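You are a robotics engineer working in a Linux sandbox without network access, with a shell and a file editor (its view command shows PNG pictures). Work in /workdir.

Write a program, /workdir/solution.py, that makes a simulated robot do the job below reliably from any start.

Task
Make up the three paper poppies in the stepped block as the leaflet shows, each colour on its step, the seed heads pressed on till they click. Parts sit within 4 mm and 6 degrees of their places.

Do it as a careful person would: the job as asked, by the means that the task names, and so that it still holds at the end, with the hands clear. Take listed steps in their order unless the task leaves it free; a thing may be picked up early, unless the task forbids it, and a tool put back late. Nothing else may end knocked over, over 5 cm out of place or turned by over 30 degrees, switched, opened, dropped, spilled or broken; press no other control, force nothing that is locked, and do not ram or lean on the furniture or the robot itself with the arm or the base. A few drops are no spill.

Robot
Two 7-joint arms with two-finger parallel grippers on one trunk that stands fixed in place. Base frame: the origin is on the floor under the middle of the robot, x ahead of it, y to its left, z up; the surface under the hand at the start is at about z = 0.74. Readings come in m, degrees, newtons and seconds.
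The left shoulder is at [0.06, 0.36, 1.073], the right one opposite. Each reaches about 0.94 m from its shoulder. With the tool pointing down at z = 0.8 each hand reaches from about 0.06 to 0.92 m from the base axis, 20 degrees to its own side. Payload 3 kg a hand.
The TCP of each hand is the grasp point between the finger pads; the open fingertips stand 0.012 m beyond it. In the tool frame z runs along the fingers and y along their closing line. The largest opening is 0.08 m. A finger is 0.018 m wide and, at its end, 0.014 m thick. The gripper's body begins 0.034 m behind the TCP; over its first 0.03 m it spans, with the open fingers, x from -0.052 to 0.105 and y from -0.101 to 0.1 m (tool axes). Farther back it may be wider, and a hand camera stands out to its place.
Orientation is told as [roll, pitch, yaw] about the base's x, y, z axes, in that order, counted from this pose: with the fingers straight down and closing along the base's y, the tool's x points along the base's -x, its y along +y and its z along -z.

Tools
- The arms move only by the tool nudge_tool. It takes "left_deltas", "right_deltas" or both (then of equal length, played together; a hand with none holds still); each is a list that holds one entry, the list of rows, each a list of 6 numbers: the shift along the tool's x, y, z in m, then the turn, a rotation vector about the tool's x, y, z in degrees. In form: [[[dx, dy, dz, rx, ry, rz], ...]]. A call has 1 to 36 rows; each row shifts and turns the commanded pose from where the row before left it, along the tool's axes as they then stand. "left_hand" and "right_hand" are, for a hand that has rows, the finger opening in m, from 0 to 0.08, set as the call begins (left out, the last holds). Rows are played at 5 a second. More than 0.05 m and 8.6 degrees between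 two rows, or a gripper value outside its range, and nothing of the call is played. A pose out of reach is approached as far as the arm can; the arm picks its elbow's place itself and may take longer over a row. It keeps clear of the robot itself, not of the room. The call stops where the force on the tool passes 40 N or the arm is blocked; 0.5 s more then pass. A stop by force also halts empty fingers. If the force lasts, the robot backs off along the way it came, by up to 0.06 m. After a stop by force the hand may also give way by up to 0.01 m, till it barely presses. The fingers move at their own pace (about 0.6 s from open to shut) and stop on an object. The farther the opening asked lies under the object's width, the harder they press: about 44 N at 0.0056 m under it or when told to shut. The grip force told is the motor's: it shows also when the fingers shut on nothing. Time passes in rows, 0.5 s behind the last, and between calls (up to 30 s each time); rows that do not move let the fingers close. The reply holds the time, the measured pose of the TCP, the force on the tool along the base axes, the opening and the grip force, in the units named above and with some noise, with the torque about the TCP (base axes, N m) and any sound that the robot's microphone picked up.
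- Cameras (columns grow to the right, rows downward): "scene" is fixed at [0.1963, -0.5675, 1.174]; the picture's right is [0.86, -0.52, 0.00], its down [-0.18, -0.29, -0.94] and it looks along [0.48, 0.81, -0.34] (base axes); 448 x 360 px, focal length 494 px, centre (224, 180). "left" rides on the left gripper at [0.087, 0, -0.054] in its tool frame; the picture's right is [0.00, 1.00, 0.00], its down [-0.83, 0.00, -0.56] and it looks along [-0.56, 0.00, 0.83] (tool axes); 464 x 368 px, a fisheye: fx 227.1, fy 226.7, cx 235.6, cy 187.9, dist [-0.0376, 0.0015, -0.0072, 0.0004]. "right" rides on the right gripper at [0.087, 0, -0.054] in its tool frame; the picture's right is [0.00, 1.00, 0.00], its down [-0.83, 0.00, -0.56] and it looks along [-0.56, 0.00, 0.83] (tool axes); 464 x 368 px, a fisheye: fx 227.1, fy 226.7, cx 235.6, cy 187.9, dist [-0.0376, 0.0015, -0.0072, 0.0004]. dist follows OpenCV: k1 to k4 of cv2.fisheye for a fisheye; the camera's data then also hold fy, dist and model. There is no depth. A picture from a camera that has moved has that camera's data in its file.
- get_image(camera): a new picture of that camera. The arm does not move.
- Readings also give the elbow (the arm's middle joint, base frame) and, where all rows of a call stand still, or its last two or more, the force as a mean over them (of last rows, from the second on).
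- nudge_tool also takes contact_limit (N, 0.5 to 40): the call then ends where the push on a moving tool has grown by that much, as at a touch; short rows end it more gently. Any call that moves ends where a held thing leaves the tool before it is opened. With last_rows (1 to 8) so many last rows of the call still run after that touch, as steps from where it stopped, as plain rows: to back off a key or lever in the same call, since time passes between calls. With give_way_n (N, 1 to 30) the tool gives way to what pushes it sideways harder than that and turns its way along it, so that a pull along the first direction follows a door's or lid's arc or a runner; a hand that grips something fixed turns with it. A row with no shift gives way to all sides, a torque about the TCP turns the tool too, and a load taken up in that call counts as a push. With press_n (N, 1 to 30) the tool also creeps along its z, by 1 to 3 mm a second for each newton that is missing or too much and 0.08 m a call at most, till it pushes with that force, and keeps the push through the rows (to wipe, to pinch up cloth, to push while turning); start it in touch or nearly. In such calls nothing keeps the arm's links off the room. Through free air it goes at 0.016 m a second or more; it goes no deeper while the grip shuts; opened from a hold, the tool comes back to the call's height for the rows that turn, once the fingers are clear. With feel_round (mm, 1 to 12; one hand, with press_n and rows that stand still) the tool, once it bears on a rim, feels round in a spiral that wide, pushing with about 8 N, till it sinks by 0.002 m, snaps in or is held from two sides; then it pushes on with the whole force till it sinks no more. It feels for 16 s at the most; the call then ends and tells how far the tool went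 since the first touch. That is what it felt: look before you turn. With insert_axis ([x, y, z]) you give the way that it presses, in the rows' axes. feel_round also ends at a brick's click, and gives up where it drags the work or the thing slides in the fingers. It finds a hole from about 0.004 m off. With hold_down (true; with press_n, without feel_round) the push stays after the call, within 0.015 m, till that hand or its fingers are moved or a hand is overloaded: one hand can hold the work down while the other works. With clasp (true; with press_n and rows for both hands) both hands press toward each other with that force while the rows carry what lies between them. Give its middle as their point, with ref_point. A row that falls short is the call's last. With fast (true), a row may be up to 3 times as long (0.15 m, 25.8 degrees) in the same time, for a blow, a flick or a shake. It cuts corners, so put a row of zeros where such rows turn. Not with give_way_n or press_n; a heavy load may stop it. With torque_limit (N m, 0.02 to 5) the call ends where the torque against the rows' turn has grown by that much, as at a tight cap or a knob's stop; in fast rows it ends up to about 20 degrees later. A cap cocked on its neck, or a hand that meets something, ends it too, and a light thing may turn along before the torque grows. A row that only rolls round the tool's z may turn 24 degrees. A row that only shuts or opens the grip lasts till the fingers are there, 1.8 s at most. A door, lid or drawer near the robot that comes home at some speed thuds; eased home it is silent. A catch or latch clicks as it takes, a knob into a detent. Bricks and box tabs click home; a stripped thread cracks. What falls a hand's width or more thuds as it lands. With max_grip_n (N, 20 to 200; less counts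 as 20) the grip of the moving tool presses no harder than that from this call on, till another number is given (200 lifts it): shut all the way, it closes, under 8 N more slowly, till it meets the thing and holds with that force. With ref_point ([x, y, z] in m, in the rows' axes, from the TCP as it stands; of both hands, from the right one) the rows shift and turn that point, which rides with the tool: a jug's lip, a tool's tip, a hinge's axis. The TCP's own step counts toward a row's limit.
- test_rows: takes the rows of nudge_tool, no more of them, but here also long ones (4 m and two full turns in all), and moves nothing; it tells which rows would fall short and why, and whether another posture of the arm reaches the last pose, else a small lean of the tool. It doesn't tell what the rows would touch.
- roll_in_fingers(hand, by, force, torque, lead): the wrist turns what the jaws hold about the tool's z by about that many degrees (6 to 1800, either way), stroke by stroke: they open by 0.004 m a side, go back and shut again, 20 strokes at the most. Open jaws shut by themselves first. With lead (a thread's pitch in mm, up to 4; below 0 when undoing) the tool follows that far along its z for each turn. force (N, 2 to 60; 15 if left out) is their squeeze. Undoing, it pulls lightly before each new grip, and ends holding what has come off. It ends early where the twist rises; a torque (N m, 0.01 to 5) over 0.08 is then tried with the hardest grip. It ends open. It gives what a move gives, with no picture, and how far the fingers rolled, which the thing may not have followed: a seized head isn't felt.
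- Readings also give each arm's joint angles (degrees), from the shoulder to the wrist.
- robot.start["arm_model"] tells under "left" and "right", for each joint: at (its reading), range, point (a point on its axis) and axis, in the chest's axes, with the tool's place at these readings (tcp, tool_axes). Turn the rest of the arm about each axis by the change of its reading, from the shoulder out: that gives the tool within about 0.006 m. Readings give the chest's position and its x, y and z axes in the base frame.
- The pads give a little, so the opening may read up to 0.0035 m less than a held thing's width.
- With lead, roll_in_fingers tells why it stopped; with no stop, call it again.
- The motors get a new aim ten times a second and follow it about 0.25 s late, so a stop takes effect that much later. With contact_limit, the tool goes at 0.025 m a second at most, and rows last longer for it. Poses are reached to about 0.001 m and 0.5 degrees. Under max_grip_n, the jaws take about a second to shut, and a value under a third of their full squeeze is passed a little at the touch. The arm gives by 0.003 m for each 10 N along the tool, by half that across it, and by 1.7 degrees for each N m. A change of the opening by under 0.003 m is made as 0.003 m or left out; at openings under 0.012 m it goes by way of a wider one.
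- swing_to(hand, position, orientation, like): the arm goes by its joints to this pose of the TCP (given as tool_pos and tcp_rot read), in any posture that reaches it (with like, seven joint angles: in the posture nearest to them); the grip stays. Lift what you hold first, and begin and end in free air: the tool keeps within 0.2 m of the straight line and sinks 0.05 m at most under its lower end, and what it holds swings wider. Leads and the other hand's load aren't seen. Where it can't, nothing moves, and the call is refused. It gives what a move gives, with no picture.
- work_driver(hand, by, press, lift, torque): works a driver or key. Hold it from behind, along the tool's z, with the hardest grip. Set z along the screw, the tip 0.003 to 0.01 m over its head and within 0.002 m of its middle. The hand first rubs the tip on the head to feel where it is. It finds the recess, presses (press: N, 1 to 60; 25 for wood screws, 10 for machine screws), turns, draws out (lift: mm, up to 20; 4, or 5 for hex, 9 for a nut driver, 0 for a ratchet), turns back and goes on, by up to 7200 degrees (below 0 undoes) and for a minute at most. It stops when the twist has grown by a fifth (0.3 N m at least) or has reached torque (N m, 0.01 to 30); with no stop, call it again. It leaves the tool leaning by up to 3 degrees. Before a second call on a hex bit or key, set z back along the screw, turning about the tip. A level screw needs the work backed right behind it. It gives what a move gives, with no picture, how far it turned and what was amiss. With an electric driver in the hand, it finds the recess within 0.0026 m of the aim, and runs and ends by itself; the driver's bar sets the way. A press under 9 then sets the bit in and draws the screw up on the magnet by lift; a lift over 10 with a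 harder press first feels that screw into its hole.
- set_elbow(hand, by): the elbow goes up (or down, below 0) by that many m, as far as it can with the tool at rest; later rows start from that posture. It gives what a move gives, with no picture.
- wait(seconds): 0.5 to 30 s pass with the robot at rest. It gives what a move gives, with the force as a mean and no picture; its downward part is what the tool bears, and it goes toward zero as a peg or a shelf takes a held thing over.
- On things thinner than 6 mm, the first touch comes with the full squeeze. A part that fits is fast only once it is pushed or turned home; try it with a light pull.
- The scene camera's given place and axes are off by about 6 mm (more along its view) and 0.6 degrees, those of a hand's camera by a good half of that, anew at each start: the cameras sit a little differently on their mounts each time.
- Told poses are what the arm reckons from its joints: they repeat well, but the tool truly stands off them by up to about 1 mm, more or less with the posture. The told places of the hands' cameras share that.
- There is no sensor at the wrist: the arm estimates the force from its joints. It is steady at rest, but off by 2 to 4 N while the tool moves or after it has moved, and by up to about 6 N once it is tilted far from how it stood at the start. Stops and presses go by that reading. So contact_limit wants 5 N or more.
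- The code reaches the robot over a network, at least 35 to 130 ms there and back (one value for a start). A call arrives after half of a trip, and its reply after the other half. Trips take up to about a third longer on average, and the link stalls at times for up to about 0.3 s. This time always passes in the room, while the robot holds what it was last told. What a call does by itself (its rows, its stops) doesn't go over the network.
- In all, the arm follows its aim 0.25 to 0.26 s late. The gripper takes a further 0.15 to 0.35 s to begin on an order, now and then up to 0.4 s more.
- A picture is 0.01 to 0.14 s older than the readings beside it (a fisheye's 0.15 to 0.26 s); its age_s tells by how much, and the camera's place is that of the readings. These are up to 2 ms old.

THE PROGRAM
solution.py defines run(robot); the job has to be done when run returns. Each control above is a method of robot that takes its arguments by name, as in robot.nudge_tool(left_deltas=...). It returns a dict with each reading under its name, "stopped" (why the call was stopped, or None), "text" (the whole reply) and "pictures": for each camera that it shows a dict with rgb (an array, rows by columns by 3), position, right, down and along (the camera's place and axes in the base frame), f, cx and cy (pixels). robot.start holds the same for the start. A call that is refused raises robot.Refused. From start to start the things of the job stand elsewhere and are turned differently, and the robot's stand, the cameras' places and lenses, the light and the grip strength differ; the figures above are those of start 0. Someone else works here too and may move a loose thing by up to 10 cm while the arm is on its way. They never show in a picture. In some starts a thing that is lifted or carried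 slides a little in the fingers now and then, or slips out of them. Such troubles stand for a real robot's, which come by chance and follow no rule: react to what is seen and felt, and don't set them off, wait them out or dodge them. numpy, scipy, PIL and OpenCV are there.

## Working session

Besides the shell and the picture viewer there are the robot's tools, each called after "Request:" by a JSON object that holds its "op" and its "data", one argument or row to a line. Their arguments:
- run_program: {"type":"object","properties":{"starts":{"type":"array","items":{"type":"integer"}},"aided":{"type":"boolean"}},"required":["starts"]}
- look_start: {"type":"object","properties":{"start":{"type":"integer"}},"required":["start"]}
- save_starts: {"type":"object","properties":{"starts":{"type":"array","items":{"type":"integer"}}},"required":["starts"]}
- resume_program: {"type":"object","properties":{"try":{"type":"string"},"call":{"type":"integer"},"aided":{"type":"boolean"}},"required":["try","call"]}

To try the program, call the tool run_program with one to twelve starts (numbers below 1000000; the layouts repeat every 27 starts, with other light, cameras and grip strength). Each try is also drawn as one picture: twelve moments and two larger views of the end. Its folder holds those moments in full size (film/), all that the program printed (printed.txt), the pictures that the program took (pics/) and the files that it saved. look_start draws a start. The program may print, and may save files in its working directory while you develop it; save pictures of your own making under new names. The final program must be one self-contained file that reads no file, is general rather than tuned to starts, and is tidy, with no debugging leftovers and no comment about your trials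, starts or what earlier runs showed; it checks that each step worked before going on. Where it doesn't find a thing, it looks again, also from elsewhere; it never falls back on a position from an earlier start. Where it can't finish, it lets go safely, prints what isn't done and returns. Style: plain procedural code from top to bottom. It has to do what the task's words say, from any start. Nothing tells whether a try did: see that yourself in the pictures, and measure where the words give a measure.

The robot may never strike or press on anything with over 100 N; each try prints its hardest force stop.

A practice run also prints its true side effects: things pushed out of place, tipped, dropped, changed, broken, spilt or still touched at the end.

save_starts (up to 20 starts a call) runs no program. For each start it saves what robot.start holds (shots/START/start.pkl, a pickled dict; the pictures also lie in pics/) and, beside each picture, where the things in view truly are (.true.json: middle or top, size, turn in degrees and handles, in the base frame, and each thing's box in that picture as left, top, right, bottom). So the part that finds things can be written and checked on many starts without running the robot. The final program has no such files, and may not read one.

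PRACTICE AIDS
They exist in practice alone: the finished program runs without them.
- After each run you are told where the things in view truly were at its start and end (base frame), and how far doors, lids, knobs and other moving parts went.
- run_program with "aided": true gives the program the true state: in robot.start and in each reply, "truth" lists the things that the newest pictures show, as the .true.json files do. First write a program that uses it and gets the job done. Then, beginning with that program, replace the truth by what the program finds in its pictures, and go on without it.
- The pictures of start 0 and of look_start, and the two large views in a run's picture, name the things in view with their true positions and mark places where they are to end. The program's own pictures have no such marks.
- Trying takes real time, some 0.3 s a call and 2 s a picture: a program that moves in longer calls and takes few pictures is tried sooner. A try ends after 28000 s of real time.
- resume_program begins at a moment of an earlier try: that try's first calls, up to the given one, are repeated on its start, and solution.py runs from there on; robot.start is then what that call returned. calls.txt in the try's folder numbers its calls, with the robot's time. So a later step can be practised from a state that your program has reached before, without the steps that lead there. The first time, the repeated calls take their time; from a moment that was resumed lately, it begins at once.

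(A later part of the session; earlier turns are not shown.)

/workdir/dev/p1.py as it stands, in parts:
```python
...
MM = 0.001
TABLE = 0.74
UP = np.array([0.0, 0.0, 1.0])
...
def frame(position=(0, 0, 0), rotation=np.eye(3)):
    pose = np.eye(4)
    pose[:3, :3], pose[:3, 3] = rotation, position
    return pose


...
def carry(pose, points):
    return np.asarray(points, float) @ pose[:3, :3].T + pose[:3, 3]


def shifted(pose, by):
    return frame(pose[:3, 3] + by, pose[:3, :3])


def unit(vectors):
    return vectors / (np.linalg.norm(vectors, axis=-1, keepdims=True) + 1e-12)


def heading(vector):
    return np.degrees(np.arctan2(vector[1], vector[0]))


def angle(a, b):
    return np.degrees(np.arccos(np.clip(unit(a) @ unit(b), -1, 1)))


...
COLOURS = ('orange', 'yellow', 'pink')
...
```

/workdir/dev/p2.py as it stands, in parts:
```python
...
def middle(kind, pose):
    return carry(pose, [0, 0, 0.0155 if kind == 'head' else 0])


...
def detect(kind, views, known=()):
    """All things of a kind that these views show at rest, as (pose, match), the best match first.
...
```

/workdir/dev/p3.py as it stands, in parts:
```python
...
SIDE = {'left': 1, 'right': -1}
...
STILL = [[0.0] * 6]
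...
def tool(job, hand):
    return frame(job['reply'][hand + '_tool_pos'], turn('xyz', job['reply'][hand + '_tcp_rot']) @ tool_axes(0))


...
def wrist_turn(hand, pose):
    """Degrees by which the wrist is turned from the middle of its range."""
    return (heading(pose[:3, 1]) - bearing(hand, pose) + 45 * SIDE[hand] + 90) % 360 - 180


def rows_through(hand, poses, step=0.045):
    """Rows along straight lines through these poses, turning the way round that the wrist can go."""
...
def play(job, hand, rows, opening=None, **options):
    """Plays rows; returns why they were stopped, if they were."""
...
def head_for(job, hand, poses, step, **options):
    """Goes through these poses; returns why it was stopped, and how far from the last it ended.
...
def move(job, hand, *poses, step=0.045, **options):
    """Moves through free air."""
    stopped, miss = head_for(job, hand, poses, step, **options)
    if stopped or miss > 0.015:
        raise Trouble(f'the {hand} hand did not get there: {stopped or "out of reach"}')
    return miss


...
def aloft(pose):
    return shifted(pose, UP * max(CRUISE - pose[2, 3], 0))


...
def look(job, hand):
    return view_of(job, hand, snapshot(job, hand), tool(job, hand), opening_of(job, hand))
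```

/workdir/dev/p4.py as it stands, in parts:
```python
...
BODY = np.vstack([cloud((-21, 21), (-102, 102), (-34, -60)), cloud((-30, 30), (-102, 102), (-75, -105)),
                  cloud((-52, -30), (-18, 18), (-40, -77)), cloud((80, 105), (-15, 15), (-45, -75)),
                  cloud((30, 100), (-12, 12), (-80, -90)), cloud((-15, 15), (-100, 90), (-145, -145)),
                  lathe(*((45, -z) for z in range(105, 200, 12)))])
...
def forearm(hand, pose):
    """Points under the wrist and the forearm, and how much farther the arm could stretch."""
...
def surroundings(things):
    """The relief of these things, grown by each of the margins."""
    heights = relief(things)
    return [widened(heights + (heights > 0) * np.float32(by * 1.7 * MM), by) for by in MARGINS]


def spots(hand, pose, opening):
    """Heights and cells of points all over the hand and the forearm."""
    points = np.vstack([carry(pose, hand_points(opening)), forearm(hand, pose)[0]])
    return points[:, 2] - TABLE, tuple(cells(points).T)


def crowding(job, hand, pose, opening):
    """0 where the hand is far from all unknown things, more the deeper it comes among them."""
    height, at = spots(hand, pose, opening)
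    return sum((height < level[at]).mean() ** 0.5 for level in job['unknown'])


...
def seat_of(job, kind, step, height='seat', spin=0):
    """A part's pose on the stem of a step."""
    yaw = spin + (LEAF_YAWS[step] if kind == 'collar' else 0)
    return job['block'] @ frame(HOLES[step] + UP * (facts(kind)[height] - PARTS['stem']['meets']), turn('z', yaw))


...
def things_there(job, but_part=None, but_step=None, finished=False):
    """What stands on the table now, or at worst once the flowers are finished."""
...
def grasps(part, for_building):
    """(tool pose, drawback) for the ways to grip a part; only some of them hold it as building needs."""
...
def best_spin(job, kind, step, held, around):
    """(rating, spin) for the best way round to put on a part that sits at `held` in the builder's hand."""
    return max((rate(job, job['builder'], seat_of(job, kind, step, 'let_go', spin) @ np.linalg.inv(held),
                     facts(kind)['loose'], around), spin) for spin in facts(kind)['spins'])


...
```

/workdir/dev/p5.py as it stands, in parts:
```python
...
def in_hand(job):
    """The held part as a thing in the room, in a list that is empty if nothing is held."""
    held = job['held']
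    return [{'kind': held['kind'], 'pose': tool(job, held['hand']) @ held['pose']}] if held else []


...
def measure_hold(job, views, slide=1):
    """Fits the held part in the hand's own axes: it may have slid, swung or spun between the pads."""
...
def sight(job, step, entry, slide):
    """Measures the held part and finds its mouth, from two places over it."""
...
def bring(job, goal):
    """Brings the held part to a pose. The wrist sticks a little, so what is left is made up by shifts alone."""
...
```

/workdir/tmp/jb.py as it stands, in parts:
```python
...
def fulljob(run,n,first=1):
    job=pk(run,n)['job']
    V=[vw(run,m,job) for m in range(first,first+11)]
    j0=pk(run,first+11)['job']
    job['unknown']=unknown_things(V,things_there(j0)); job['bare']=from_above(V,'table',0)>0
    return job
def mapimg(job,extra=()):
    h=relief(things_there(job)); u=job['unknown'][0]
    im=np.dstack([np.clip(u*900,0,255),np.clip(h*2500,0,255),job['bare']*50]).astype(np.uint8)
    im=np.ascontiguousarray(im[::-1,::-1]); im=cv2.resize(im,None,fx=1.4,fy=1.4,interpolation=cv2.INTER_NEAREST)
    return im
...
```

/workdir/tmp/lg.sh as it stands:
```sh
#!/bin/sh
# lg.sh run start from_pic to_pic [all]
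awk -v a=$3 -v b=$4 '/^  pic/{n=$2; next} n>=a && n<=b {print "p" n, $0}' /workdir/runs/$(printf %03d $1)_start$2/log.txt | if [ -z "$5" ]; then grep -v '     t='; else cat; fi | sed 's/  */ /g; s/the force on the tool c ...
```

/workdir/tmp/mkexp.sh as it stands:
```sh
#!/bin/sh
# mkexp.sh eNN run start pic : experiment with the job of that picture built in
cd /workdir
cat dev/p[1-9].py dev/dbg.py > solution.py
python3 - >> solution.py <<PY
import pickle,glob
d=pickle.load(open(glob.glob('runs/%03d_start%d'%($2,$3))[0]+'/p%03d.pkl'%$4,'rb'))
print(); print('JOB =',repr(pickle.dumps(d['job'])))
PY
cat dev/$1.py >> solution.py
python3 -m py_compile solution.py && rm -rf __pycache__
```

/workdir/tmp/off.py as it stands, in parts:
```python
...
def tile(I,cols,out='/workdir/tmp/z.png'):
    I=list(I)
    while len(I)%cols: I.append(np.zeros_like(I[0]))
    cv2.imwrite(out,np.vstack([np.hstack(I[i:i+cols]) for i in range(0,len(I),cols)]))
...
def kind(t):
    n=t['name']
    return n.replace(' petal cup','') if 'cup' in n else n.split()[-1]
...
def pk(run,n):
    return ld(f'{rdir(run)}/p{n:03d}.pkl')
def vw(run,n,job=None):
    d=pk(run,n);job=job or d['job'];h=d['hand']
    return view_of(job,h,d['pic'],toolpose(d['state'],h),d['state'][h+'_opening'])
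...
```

```bash
cd /workdir && tmp/lg.sh 24 5 1 60 | grep -B4 -m2 TROUBLE; N=$(awk '/^  pic/{n=$2} /TROUBLE/{print n; exit}' runs/024_start14/log.txt); tmp/lg.sh 24 14 $((N-3)) $N all | tail -14; cd tmp; python3 -c "
from off import *
print([t for m in range($N+1,$N+12) for t in pk((24,14),m)['truth'] if 'head' in t['name'] and abs(t['centre'][0]-.524)<.01][:1])"; cd ..; tmp/lg.sh 24 14 $((N+1)) $((N+40)) | head;  tmp/lg.sh 24 13 100 200 | grep -B3 -A3 'TROUBLE'; grep SURVEYED runs/024_start13/log.txt
```

```text
p11 SURVEYED 15 of 15 [array([-4.1, 3.2, 6. ]), array([ 1. , -1.7, -4.6])]
p11 TAKE collar at [574.6 375.8 739.9] build=False [(2.0, 'l', -26, 0), (2.0, 'l', -6, 0), (2.0, 'l', 14, 0)]
p12 close collar v1 m0.91 moved [0.7 0.2 0.3] est-true [0.3 1.1 0.2] tilt 0.0/0 yaw 85/-95.0
p12 feel short [0.5 0.5 3. ]
p12 TROUBLE something is in the way at the collar match 0.9033816425120773
--
p23 SURVEYED 15 of 15 [array([-4.1, 3.2, 6. ]), array([ 1. , -1.7, -4.6])]
p23 TAKE collar at [574.9 375.3 739.9] build=False [(2.0, 'l', -26, 0), (2.0, 'l', -6, 0), (2.0, 'l', 14, 0)]
p24 close collar v1 m0.90 moved [0.8 1. 0.4] est-true [0.7 1.3 0.3] tilt 0.0/0 yaw 85/-95.0
p24 feel short [-0.1 -0. 3.2]
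p24 TROUBLE something is in the way at the collar match 0.9043062200956937
p107 t=712 l n=5 move [ 449.1 39.8 1028.9] [-0.1, -45.7, -89.9] F [0.7, 0.0, 2.2] op 0.0338 
p107 t=713 l n=6 feel_to [ 449.4 26.7 1017. ] [0.0, -45.7, -89.9] F [0.3, 0.8, 1.4] op 0.0338 
p107 feel short [ 0.2 -0.3 0.9]
p107 t=716 l n=7 set_fingers [ 449.2 26.7 1017. ] [-0.1, -45.7, -89.9] F [-1.6, 1.2, 1.4] op 0.0169 
p107 t=718 r n=7 set_fingers [ 449.1 0.1 1000.6] [-0.5, -45.1, 90.3] F [0.6, 2.1, 0.9] op 0.0338 
p107 t=720 l n=5 move [ 449.7 84.7 1072.3] [0.1, -45.7, -90.3] F [-0.3, -2.4, 0.9] op 0.0169 
p107 t=724 r n=19 move [ 418.1 -500. 1049.8] [0.1, -0.1, 0.0] F [-1.0, 2.1, -0.4] op 0.0338 
p107 PUT head 1 call 343
p107 t=727 l n=13 move [ 547. 180. 1050.] [-0.1, -21.5, -70.8] F [0.3, -0.5, 0.8] op 0.0 stopped in row 7 (left hand): the held thing left the tool; the commanded po
p107 TROUBLE the left hand did not get there: stopped in row 7 (left hand): the held thing left the tool; the commanded pose is now the measured one match 0.56603773
p107 t=728 l n=2 recover [ 547. 180. 1050.] [0.0, -21.5, -70.9] F [0.7, -0.6, 0.6] op 0.0 
p107 t=729 r n=2 recover [ 417.9 -498.7 1049.7] [0.1, -0.2, 0.1] F [-0.9, 0.7, -0.4] op 0.0338 
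p107 SURVEY
p107 t=732 l n=14 move [ 419.4 299.4 1050.4] [0.0, 0.1, 0.1] F [1.8, 0.3, 1.5] op 0.0 
[{'name': 'seed head', 'centre': [0.524, 0.145, 0.755], 'size': [0.018, 0.018, 0.031], 'yaw': -85.0, 'tilt': 0, 'foot_top_z': [0.74, 0.771]}]
p140 SURVEYED 1 of 2 [array([-3.6, -1.1, -0. ]), array([ 3.1, -4.4, 0.3])]
p140 TAKE head at [841.9 -22.5 748.7] build=True []
p140 TAKE head at [841.9 -22.5 748.7] build=False []
p140 TAKE head at [841.9 -22.5 748.7] build=True []
p140 TAKE head at [841.9 -22.5 748.7] build=False []
p140 TAKE head at [841.9 -22.5 748.7] build=True []
p140 TAKE head at [841.9 -22.5 748.7] build=False []
p140 TROUBLE no hand can get at the head match 0.6547619047619048
p140 SURVEY
p132 probe head True [0.2 0.1 2.9] z -6.9
p133 seated m0.70 head est-true [-1.7 0.3 -3. ] tilt 0.0/0 yaw 67/-41.0
p133 pressed True ['heard: snap']
p133 TROUBLE no head is to be seen match 0.7
p133 SURVEY
p166 SURVEYED 1 of 1 [array([ 0.4, -0.4, -4.4]), array([-2.7, -1.4, 4.8])]
p166 TAKE head at [718.2 62.4 749. ] build=True [(3.6, 'r', -214, 0)]
SURVEYED 14 of 15 [array([ 0.4, -0.4, -4.4]), array([-2.7, -1.4,  4.8])]
SURVEYED 1 of 1 [array([ 0.4, -0.4, -4.4]), array([-2.7, -1.4,  4.8])]
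```

```bash
cd /workdir; cat > tmp/callof.sh <<'EOF'
#!/bin/sh
grep get_image /workdir/runs/$(printf %03d $1)_start$2/calls.txt | sed -n ${3}p | cut -d' ' -f1
EOF
chmod +x tmp/callof.sh; tmp/callof.sh 24 5 90; cat > dev/e15.py <<'EOF'
def run(robot):
    job = {'robot': robot, 'reply': robot.start, 'heard': [], 'unknown': []}
    job.update(pickle.loads(JOB))
    job['aim'] = {hand: tool(job, hand) for hand in SIDE}
    hand = 'left'; held = job['held']
    entry = seat_of(job, 'collar', 1, 'meets', best_spin(job, 'collar', 1, held['pose'], surroundings(things_there(job, but_step=1)))[1])
    mouth = sight(job, 1, entry, 1)
    bring(job, frame(mouth + UP * 0.003, entry[:3, :3]))
    R = tool(job, hand)[:3, :3]
    ex, ey = unit(R[:, 0] * [1, 1, 0]), unit(R[:, 1] * [1, 1, 0]); B = np.array([ex, ey, UP])
    sh = mouth - UP * 0.025
    out = []
    for ox, oy in [(x, y) for y in (0, .8, -.8, 1.6, -1.6) for x in (0, .8, -.8, 1.6, -1.6)]:
        want = sh + (ox * ex + oy * ey) * MM + UP * 0.003
        for _ in range(4):
            d = want - in_hand(job)[0]['pose'][:3, 3]
            if np.linalg.norm(d * [1, 1, .3]) < 0.0003: break
            move(job, hand, shifted(job['aim'][hand], d), step=0.006)
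        top = job['aim'][hand]
        f0 = in_hand(job)[0]['pose'][:3, 3] - sh
        play(job, hand, rows_through(hand, [top, shifted(top, -UP * (f0[2] + 0.002))], 0.002) + STILL * 2)
        f1 = in_hand(job)[0]['pose'][:3, 3] - sh
        F = job['reply']['left_contact_force'][2]
        play(job, hand, rows_through(hand, [shifted(top, -UP * (f0[2] + 0.002)), top], 0.004) + STILL * 2)
        out.append('%s(%.1f,%.1f>%.1f,%.1f|%.1f %.0fN)' % ('IN' if f1[2] < -0.001 else '', *(B @ f0)[:2] * 1000, *B @ f1 * 1000, F))
    print(' '.join(out))
    measure_hold(job, [look(job, hand)])
EOF
tmp/mkexp.sh e15 24 5 90
```

```text
362
```

Request:
{"op": "resume_program", "data": {
  "try": "024_start5",
  "call": 362,
  "aided": true
}}

```text
start 5: the program ran to its end; ended at 780 s after 127 calls; force stops 0; side effects: poppy leaves0 is still touched; picture: runs/025_start5/film.png
truly, at the start (base frame, m): stepped block middle [0.68, 0.242, 0.767], turned -85.0 degrees; poppy stem middle [0.809, 0.121, 0.814], turned -97.0 degrees; leaf collar middle [0.575, 0.375, 0.751], turned -95.0 degrees; large orange petal cup middle [0.664, -0.002, 0.754], turned -168.0 degrees; small orange petal cup middle [0.779, 0.492, 0.753], turned -52.0 degrees; poppy stem middle [0.803, 0.069, 0.814], turned -97.0 degrees; leaf collar middle [0.476, 0.515, 0.751], turned 66.0 degrees; large yellow petal cup middle [0.573, 0.628, 0.754], turned -169.0 degrees; small yellow petal cup middle [0.533, 0.206, 0.753], turned 174.0 degrees; poppy stem middle [0.796, 0.018, 0.814], turned -97.0 degrees; leaf collar middle [0.44, 0.158, 0.751], turned 99.0 degrees; large pink petal cup middle [0.648, 0.505, 0.754], turned -17.0 degrees; small pink petal cup middle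 [0.783, 0.251, 0.753], turned 32.0 degrees; seed head middle [0.516, 0.27, 0.749], turned 151.0 degrees; seed head middle [0.455, 0.369, 0.749], turned 58.0 degrees; seed head middle [0.87, -0.109, 0.749], turned 125.0 degrees
truly, at the end (base frame, m): stepped block middle [0.68, 0.242, 0.767], turned -85.0 degrees; poppy stem middle [0.672, 0.335, 0.839], turned -136.0 degrees; leaf collar middle [0.678, 0.241, 0.882], turned -139.0 degrees; large orange petal cup middle [0.664, -0.002, 0.754], turned -168.0 degrees; small orange petal cup middle [0.779, 0.492, 0.753], turned -52.0 degrees; poppy stem middle [0.68, 0.241, 0.827], turned -176.0 degrees; leaf collar middle [0.476, 0.515, 0.751], turned 66.0 degrees; large yellow petal cup middle [0.573, 0.628, 0.754], turned -169.0 degrees; small yellow petal cup middle [0.533, 0.206, 0.753], turned 174.0 degrees; poppy stem middle [0.688, 0.148, 0.814], turned -77.0 degrees; leaf collar middle [0.688, 0.148, 0.807], turned 116.0 degrees; large pink petal cup middle [0.648, 0.505, 0.754], turned -17.0 degrees; small pink petal cup middle [0.535, 0.051, 0.753], turned -58.0 degrees; seed head middle [0.367, 0.263, 0.749], turned 177.0 degrees; seed head middle [0.369, 0.052, 0.749], turned -32.0 degrees; seed head middle [0.535, -0.09, 0.749], turned -101.0 degrees
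(-0.7,0.5>-0.1,1.3|1.7 7N) IN(1.0,-0.2>0.8,-0.1|-2.0 -1N) (-0.4,0.3>-0.9,1.1|1.6 7N) (1.7,0.3>2.4,1.0|1.8 7N) (-1.0,0.3>-0.9,0.5|1.7 6N) IN(0.1,0.4>0.4,0.6|-1.8 0N) (1.2,1.1>1.2,2.0|1.8 5N) IN(-0.1,0.7>-0.1,1.1|-1.5 -0N) (1.6,1.0>1.0,1.7|1.6 6N) (-1.4,1.0>-1.6,1.7|1.7 6N) (-0.0,-0.9>0.3,0.1|1.8 6N) (1.1,0.0>0.9,0.4|1.6 6N) (-0.7,-0.6>-0.6,-0.2|1.9 5N) (1.8,-0.9>1.6,0.3|1.6 5N) (-1.6,-0.8>-1.2,0.5|1.8 7N) (0.2,1.4>0.3,2.1|1.6 7N) (0.4,1.9>0.5,2.3|1.8 4N) (-1.3,0.8>-0.8,2.0|1.8 6N) (1.1,1.1>1.3,1.7|1.7 5N) (-2.1,1.8>-2.1,2.9|1.9 6N) (-1.0,-1.0>-0.8,-0.8|1.5 7N) (0.7,-1.7>0.8,-0.7|1.8 7N) (-1.1,-1.6>-0.7,-0.7|1.6 7N) (1.4,-1.6>2.6,-0.5|1.7 6N) (-1.5,-1.5>-1.2,-0.9|1.8 7N)
```

```bash
cd /workdir && python3 - <<'EOF'
p=open('dev/e15.py').read()
p=p[:p.index("    out = []")]+'''    def to(ox, oy, z):
        want = sh + (ox * ex + oy * ey) * MM + UP * z
        for _ in range(4):
            d = want - in_hand(job)[0]['pose'][:3, 3]
            if np.linalg.norm(d * [1, 1, .3]) < 0.0004: break
            move(job, hand, shifted(job['aim'][hand], d), step=0.006)
    def at(): return B @ (in_hand(job)[0]['pose'][:3, 3] - sh) * 1000
    for ox, oy in ((2, 0.3), (-1.2, 0.3), (.4, 1.9), (.4, -1.3), (-1, -1), (1.6, 1.6)):
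        to(ox, oy, 0.004)
        a = at(); t0 = job['reply']['time_s']
        play(job, hand, STILL * 3, press_n=5, feel_round=4)
        print(a, at(), [l[:70] for l in job['reply']['text'].split('\\n') if l.startswith(('the left tool', 'stopped'))], round(job['reply']['time_s'] - t0), job['reply']['left_contact_force'])
        job['aim'][hand] = tool(job, hand)
        if at()[2] < -5 and not DBG.get('did'):
            DBG['did'] = 1
            to(0.4, .3, -0.004)
            for x in (0, 1, 2, 3, 4, 0, -2, -3, -4, 0):
                head_for(job, hand, [shifted(job['aim'][hand], ex * (x + .4 - at()[0]) * MM)], 0.002)
                print('   play', at(), B @ job['reply']['left_contact_force'])
        move(job, hand, shifted(job['aim'][hand], UP * (6 - at()[2]) * MM), step=0.006)
        measure_hold(job, [look(job, hand)])
'''
open('dev/e16.py','w').write(p)
EOF
tmp/mkexp.sh e16 24 5 90
```

```text
(no output)
```

Request:
{"op": "resume_program", "data": {
  "try": "024_start5",
  "call": 362,
  "aided": true
}}

```text
start 5: the program ran to its end; ended at 768 s after 44 calls; force stops 0; side effects: poppy leaves0 is still touched; picture: runs/026_start5/film.png
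truly, at the start (base frame, m): stepped block middle [0.68, 0.242, 0.767], turned -85.0 degrees; poppy stem middle [0.809, 0.121, 0.814], turned -97.0 degrees; leaf collar middle [0.575, 0.375, 0.751], turned -95.0 degrees; large orange petal cup middle [0.664, -0.002, 0.754], turned -168.0 degrees; small orange petal cup middle [0.779, 0.492, 0.753], turned -52.0 degrees; poppy stem middle [0.803, 0.069, 0.814], turned -97.0 degrees; leaf collar middle [0.476, 0.515, 0.751], turned 66.0 degrees; large yellow petal cup middle [0.573, 0.628, 0.754], turned -169.0 degrees; small yellow petal cup middle [0.533, 0.206, 0.753], turned 174.0 degrees; poppy stem middle [0.796, 0.018, 0.814], turned -97.0 degrees; leaf collar middle [0.44, 0.158, 0.751], turned 99.0 degrees; large pink petal cup middle [0.648, 0.505, 0.754], turned -17.0 degrees; small pink petal cup middle [0.783, 0.251, 0.753], turned 32.0 degrees; seed head middle [0.516, 0.27, 0.749], turned 151.0 degrees; seed head middle [0.455, 0.369, 0.749], turned 58.0 degrees; seed head middle [0.87, -0.109, 0.749], turned 125.0 degrees
truly, at the end (base frame, m): stepped block middle [0.68, 0.242, 0.767], turned -85.0 degrees; poppy stem middle [0.672, 0.335, 0.839], turned -136.0 degrees; leaf collar middle [0.683, 0.244, 0.883], turned -139.0 degrees; large orange petal cup middle [0.664, -0.002, 0.754], turned -168.0 degrees; small orange petal cup middle [0.779, 0.492, 0.753], turned -52.0 degrees; poppy stem middle [0.68, 0.242, 0.827], turned -122.0 degrees; leaf collar middle [0.476, 0.515, 0.751], turned 66.0 degrees; large yellow petal cup middle [0.573, 0.628, 0.754], turned -169.0 degrees; small yellow petal cup middle [0.533, 0.206, 0.753], turned 174.0 degrees; poppy stem middle [0.688, 0.148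, 0.814], turned -77.0 degrees; leaf collar middle [0.688, 0.148, 0.807], turned 116.0 degrees; large pink petal cup middle [0.648, 0.505, 0.754], turned -17.0 degrees; small pink petal cup middle [0.535, 0.051, 0.753], turned -58.0 degrees; seed head middle [0.367, 0.263, 0.749], turned 177.0 degrees; seed head middle [0.369, 0.052, 0.749], turned -32.0 degrees; seed head middle [0.535, -0.09, 0.749], turned -101.0 degrees
[2.2 0.5 4. ] [3.7 1.  1.7] ['the left tool went since the first touch: [0.0005, 0.0013, 0.0]'] 17 [1.7, 0.4, 5.0]
[-1.8  0.5  3.8] [-1.   1.6  1.5] ['the left tool went since the first touch: [0.0007, 0.0005, 0.0]'] 17 [-0.6, 1.1, 5.6]
[0.2 1.7 3.4] [0.8 2.9 1.6] ['the left tool went since the first touch: [0.0006, 0.0003, 0.0]'] 17 [-0.5, -0.1, 4.2]
[ 1.1 -1.3  4.3] [2.5 0.1 1.6] ['the left tool went since the first touch: [0.0011, 0.0011, 0.0]'] 17 [0.3, 0.0, 4.8]
[-1.4 -0.8  4.2] [-0.3 -0.4  1.6] ['the left tool went since the first touch: [0.0006, 0.0002, 0.0]'] 17 [0.9, 0.0, 4.6]
[1.5 1.3 4.3] [2.9 1.8 1.5] ['the left tool went since the first touch: [0.0001, 0.0009, 0.0]'] 17 [0.7, 0.3, 6.0]
```

```bash
cd /workdir && cd tmp && cat > sv.py <<'EOF'
"""first-survey detection check: python3 sv.py run:start ..."""
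from jb import *
from multiprocessing import Pool
import sys
def one(r):
    job=pk(r,12)['job'];V=[vw(r,m,job) for m in range(1,12)]
    TR=list({(t['name'],tuple(t['centre'])):t for m in range(1,12) for t in pk(r,m)['truth']}.values())
    out=[]
    for k in ['block','stem','collar','head']+[a+' '+c for a in('large','small') for c in COLOURS]:
        F=detect(k,V);ts=[t for t in TR if kind(t)==k]
        ms=[max([0]+[m for p,m in F if np.linalg.norm(middle(k,p)[:2]-t['centre'][:2])<.006]) for t in ts]
        fs=[(round(float(m),2),p[:2,3].round(2)) for p,m in F if m>.4 and all(np.linalg.norm(middle(k,p)[:2]-t['centre'][:2])>.012 for t in ts)]
        if min(ms)<.62 or fs: out.append(f"{k} {[(round(float(m),2),t['centre'][:2]) for m,t in zip(ms,ts) if m<.62]} false {fs}")
    return r,out
if __name__=='__main__':
    R=[tuple(map(int,a.split(':'))) for a in sys.argv[1:]]
    for r,o in Pool(2).map(one,R): print(r,o)
EOF
python3 sv.py 18:{1,3,4,6,7,8} 20:{2,5,9,10,11,12,13,14,15,16,17,18} 24:13; cat > t1.py <<'EOF'
from jb import *
job=fulljob((24,14),13)
p=[q for q in job['loose'] if q['kind']=='head' and q['pose'][0,3]>.8][0]
job['loose']=[q for q in job['loose'] if q['kind']!='stem']
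ar=surroundings(things_there(job,p))
O=[]
for h in SIDE:
  for pose,_ in grasps(p,False):
    sl=min(forearm(h,pose)[1],forearm(h,aloft(pose))[1]+.004)
    if sl>-.012:
        H,at=spots(h,pose,.044)
        O.append((h,round(heading(pose[:3,1])-90),round(angle(pose[:3,2],-UP)),'slack %.3f twist %.0f body %.3f'%(sl,wrist_turn(h,pose),carry(pose,BODY)[:,2].min()-TABLE),'gap %.3f'%(H-ar[0][at]).min(),'crowd %.2f'%crowding(job,h,pose,.044)))
for o in O: print(*o)
tile([mapimg(fulljob((24,14),13))],1)
EOF
python3 t1.py
```

```text
(18, 1) ['stem [(0.59, [0.799, 0.007]), (0.59, [0.806, -0.045]), (0.61, [0.812, -0.096])] false []', 'collar [(0.62, [0.746, 0.099])] false []']
(18, 3) ['stem [(0.6, [0.835, 0.061]), (0.62, [0.84, 0.009]), (0.57, [0.845, -0.043])] false []', 'head [(0.6, [0.578, 0.083])] false []']
(18, 4) ['stem [(0.61, [0.828, 0.152]), (0.56, [0.827, 0.1])] false []']
(18, 6) ['stem [(0.45, [0.803, 0.057]), (0.53, [0.792, 0.006])] false []', 'head [(0.57, [0.442, 0.159])] false []']
(18, 7) ['stem [(0.48, [0.813, 0.012])] false []', 'head [(0.6, [0.566, 0.099])] false []']
(18, 8) ['head [(0.53, [0.618, 0.229])] false []', 'small pink [] false [(0.44, array([0.2 , 0.75]))]']
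(20, 2) ['stem [(0.48, [0.766, 0.003]), (0.51, [0.759, -0.048])] false []']
(20, 5) ['stem [(0.61, [0.809, 0.121])] false []', 'head [(0.62, [0.455, 0.369]), (0.57, [0.87, -0.109])] false []']
(20, 9) ['head [(0.62, [0.591, 0.235])] false []']
(20, 10) ['stem [(0.62, [0.775, 0.138])] false []', 'collar [(0.61, [0.555, 0.054])] false []']
(20, 11) ['head [(0.6, [0.601, -0.083])] false []']
(20, 12) ['stem [(0.55, [0.784, 0.035])] false []']
(20, 13) ['stem [(0.58, [0.804, -0.083])] false []', 'head [(0.41, [0.707, 0.072])] false []']
(20, 14) ['stem [(0.6, [0.772, 0.04])] false []', 'head [(0.58, [0.855, -0.016]), (0.6, [0.374, -0.064])] false []']
(20, 15) ['stem [(0.5, [0.814, 0.233]), (0.52, [0.813, 0.181]), (0.0, [0.811, 0.129])] false []', 'collar [(0.55, [0.687, 0.216])] false []', 'head [(0.56, [0.739, 0.338])] false []', 'small yellow [(0.59, [0.782, 0.002])] false []']
(20, 16) ['block [(0.58, [0.686, 0.207])] false []', 'collar [(0.6, [0.503, 0.511])] false []', 'head [(0.49, [0.55, 0.398]), (0.56, [0.554, 0.218]), (0.57, [0.55, 0.06])] false []']
(20, 17) ['stem [(0.55, [0.801, 0.123]), (0.57, [0.802, 0.071])] false []', 'head [(0.56, [0.74, -0.081])] false []']
(20, 18) []
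(24, 13) ['head [(0.41, [0.707, 0.072])] false []']
left -177 30 slack -0.011 twist -106 body 0.026 gap -0.002 crowd 0.04
left 3 30 slack -0.011 twist 74 body 0.003 gap -0.024 crowd 0.04
left -247 38 slack -0.012 twist -176 body 0.017 gap 0.002 crowd 1.06
left -237 38 slack -0.003 twist -166 body 0.017 gap -0.005 crowd 1.00
left -177 38 slack -0.001 twist -106 body 0.017 gap -0.011 crowd 0.03
left -247 45 slack -0.006 twist -177 body 0.008 gap -0.002 crowd 1.13
left -237 45 slack 0.003 twist -166 body 0.008 gap -0.014 crowd 1.03
left -177 45 slack 0.005 twist -106 body 0.008 gap -0.019 crowd 0.00
right -157 22 slack -0.005 twist 135 body 0.034 gap 0.002 crowd 0.04
right -137 22 slack -0.009 twist 155 body 0.034 gap 0.002 crowd 0.13
right -177 22 slack -0.009 twist 115 body 0.034 gap 0.002 crowd 0.07
right 23 22 slack -0.005 twist -45 body 0.019 gap -0.009 crowd 0.00
right 43 22 slack -0.009 twist -25 body 0.019 gap -0.009 crowd 0.05
right 3 22 slack -0.009 twist -65 body 0.019 gap -0.009 crowd 0.07
right -157 30 slack 0.010 twist 135 body 0.026 gap -0.002 crowd 0.00
right -137 30 slack 0.006 twist 155 body 0.026 gap -0.002 crowd 0.07
right -177 30 slack 0.006 twist 115 body 0.026 gap -0.002 crowd 0.04
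right 23 30 slack 0.010 twist -45 body 0.003 gap -0.024 crowd 0.00
right 43 30 slack 0.006 twist -25 body 0.003 gap -0.024 crowd 0.07
right 3 30 slack 0.006 twist -65 body 0.003 gap -0.024 crowd 0.04
right -157 38 slack 0.020 twist 135 body 0.017 gap -0.011 crowd 0.00
right -137 38 slack 0.016 twist 155 body 0.017 gap -0.011 crowd 0.10
right -177 38 slack 0.016 twist 115 body 0.017 gap -0.011 crowd 0.03
right -157 45 slack 0.024 twist 135 body 0.008 gap -0.019 crowd 0.03
right -137 45 slack 0.021 twist 155 body 0.008 gap -0.019 crowd 0.17
right -177 45 slack 0.021 twist 115 body 0.008 gap -0.019 crowd 0.00
```

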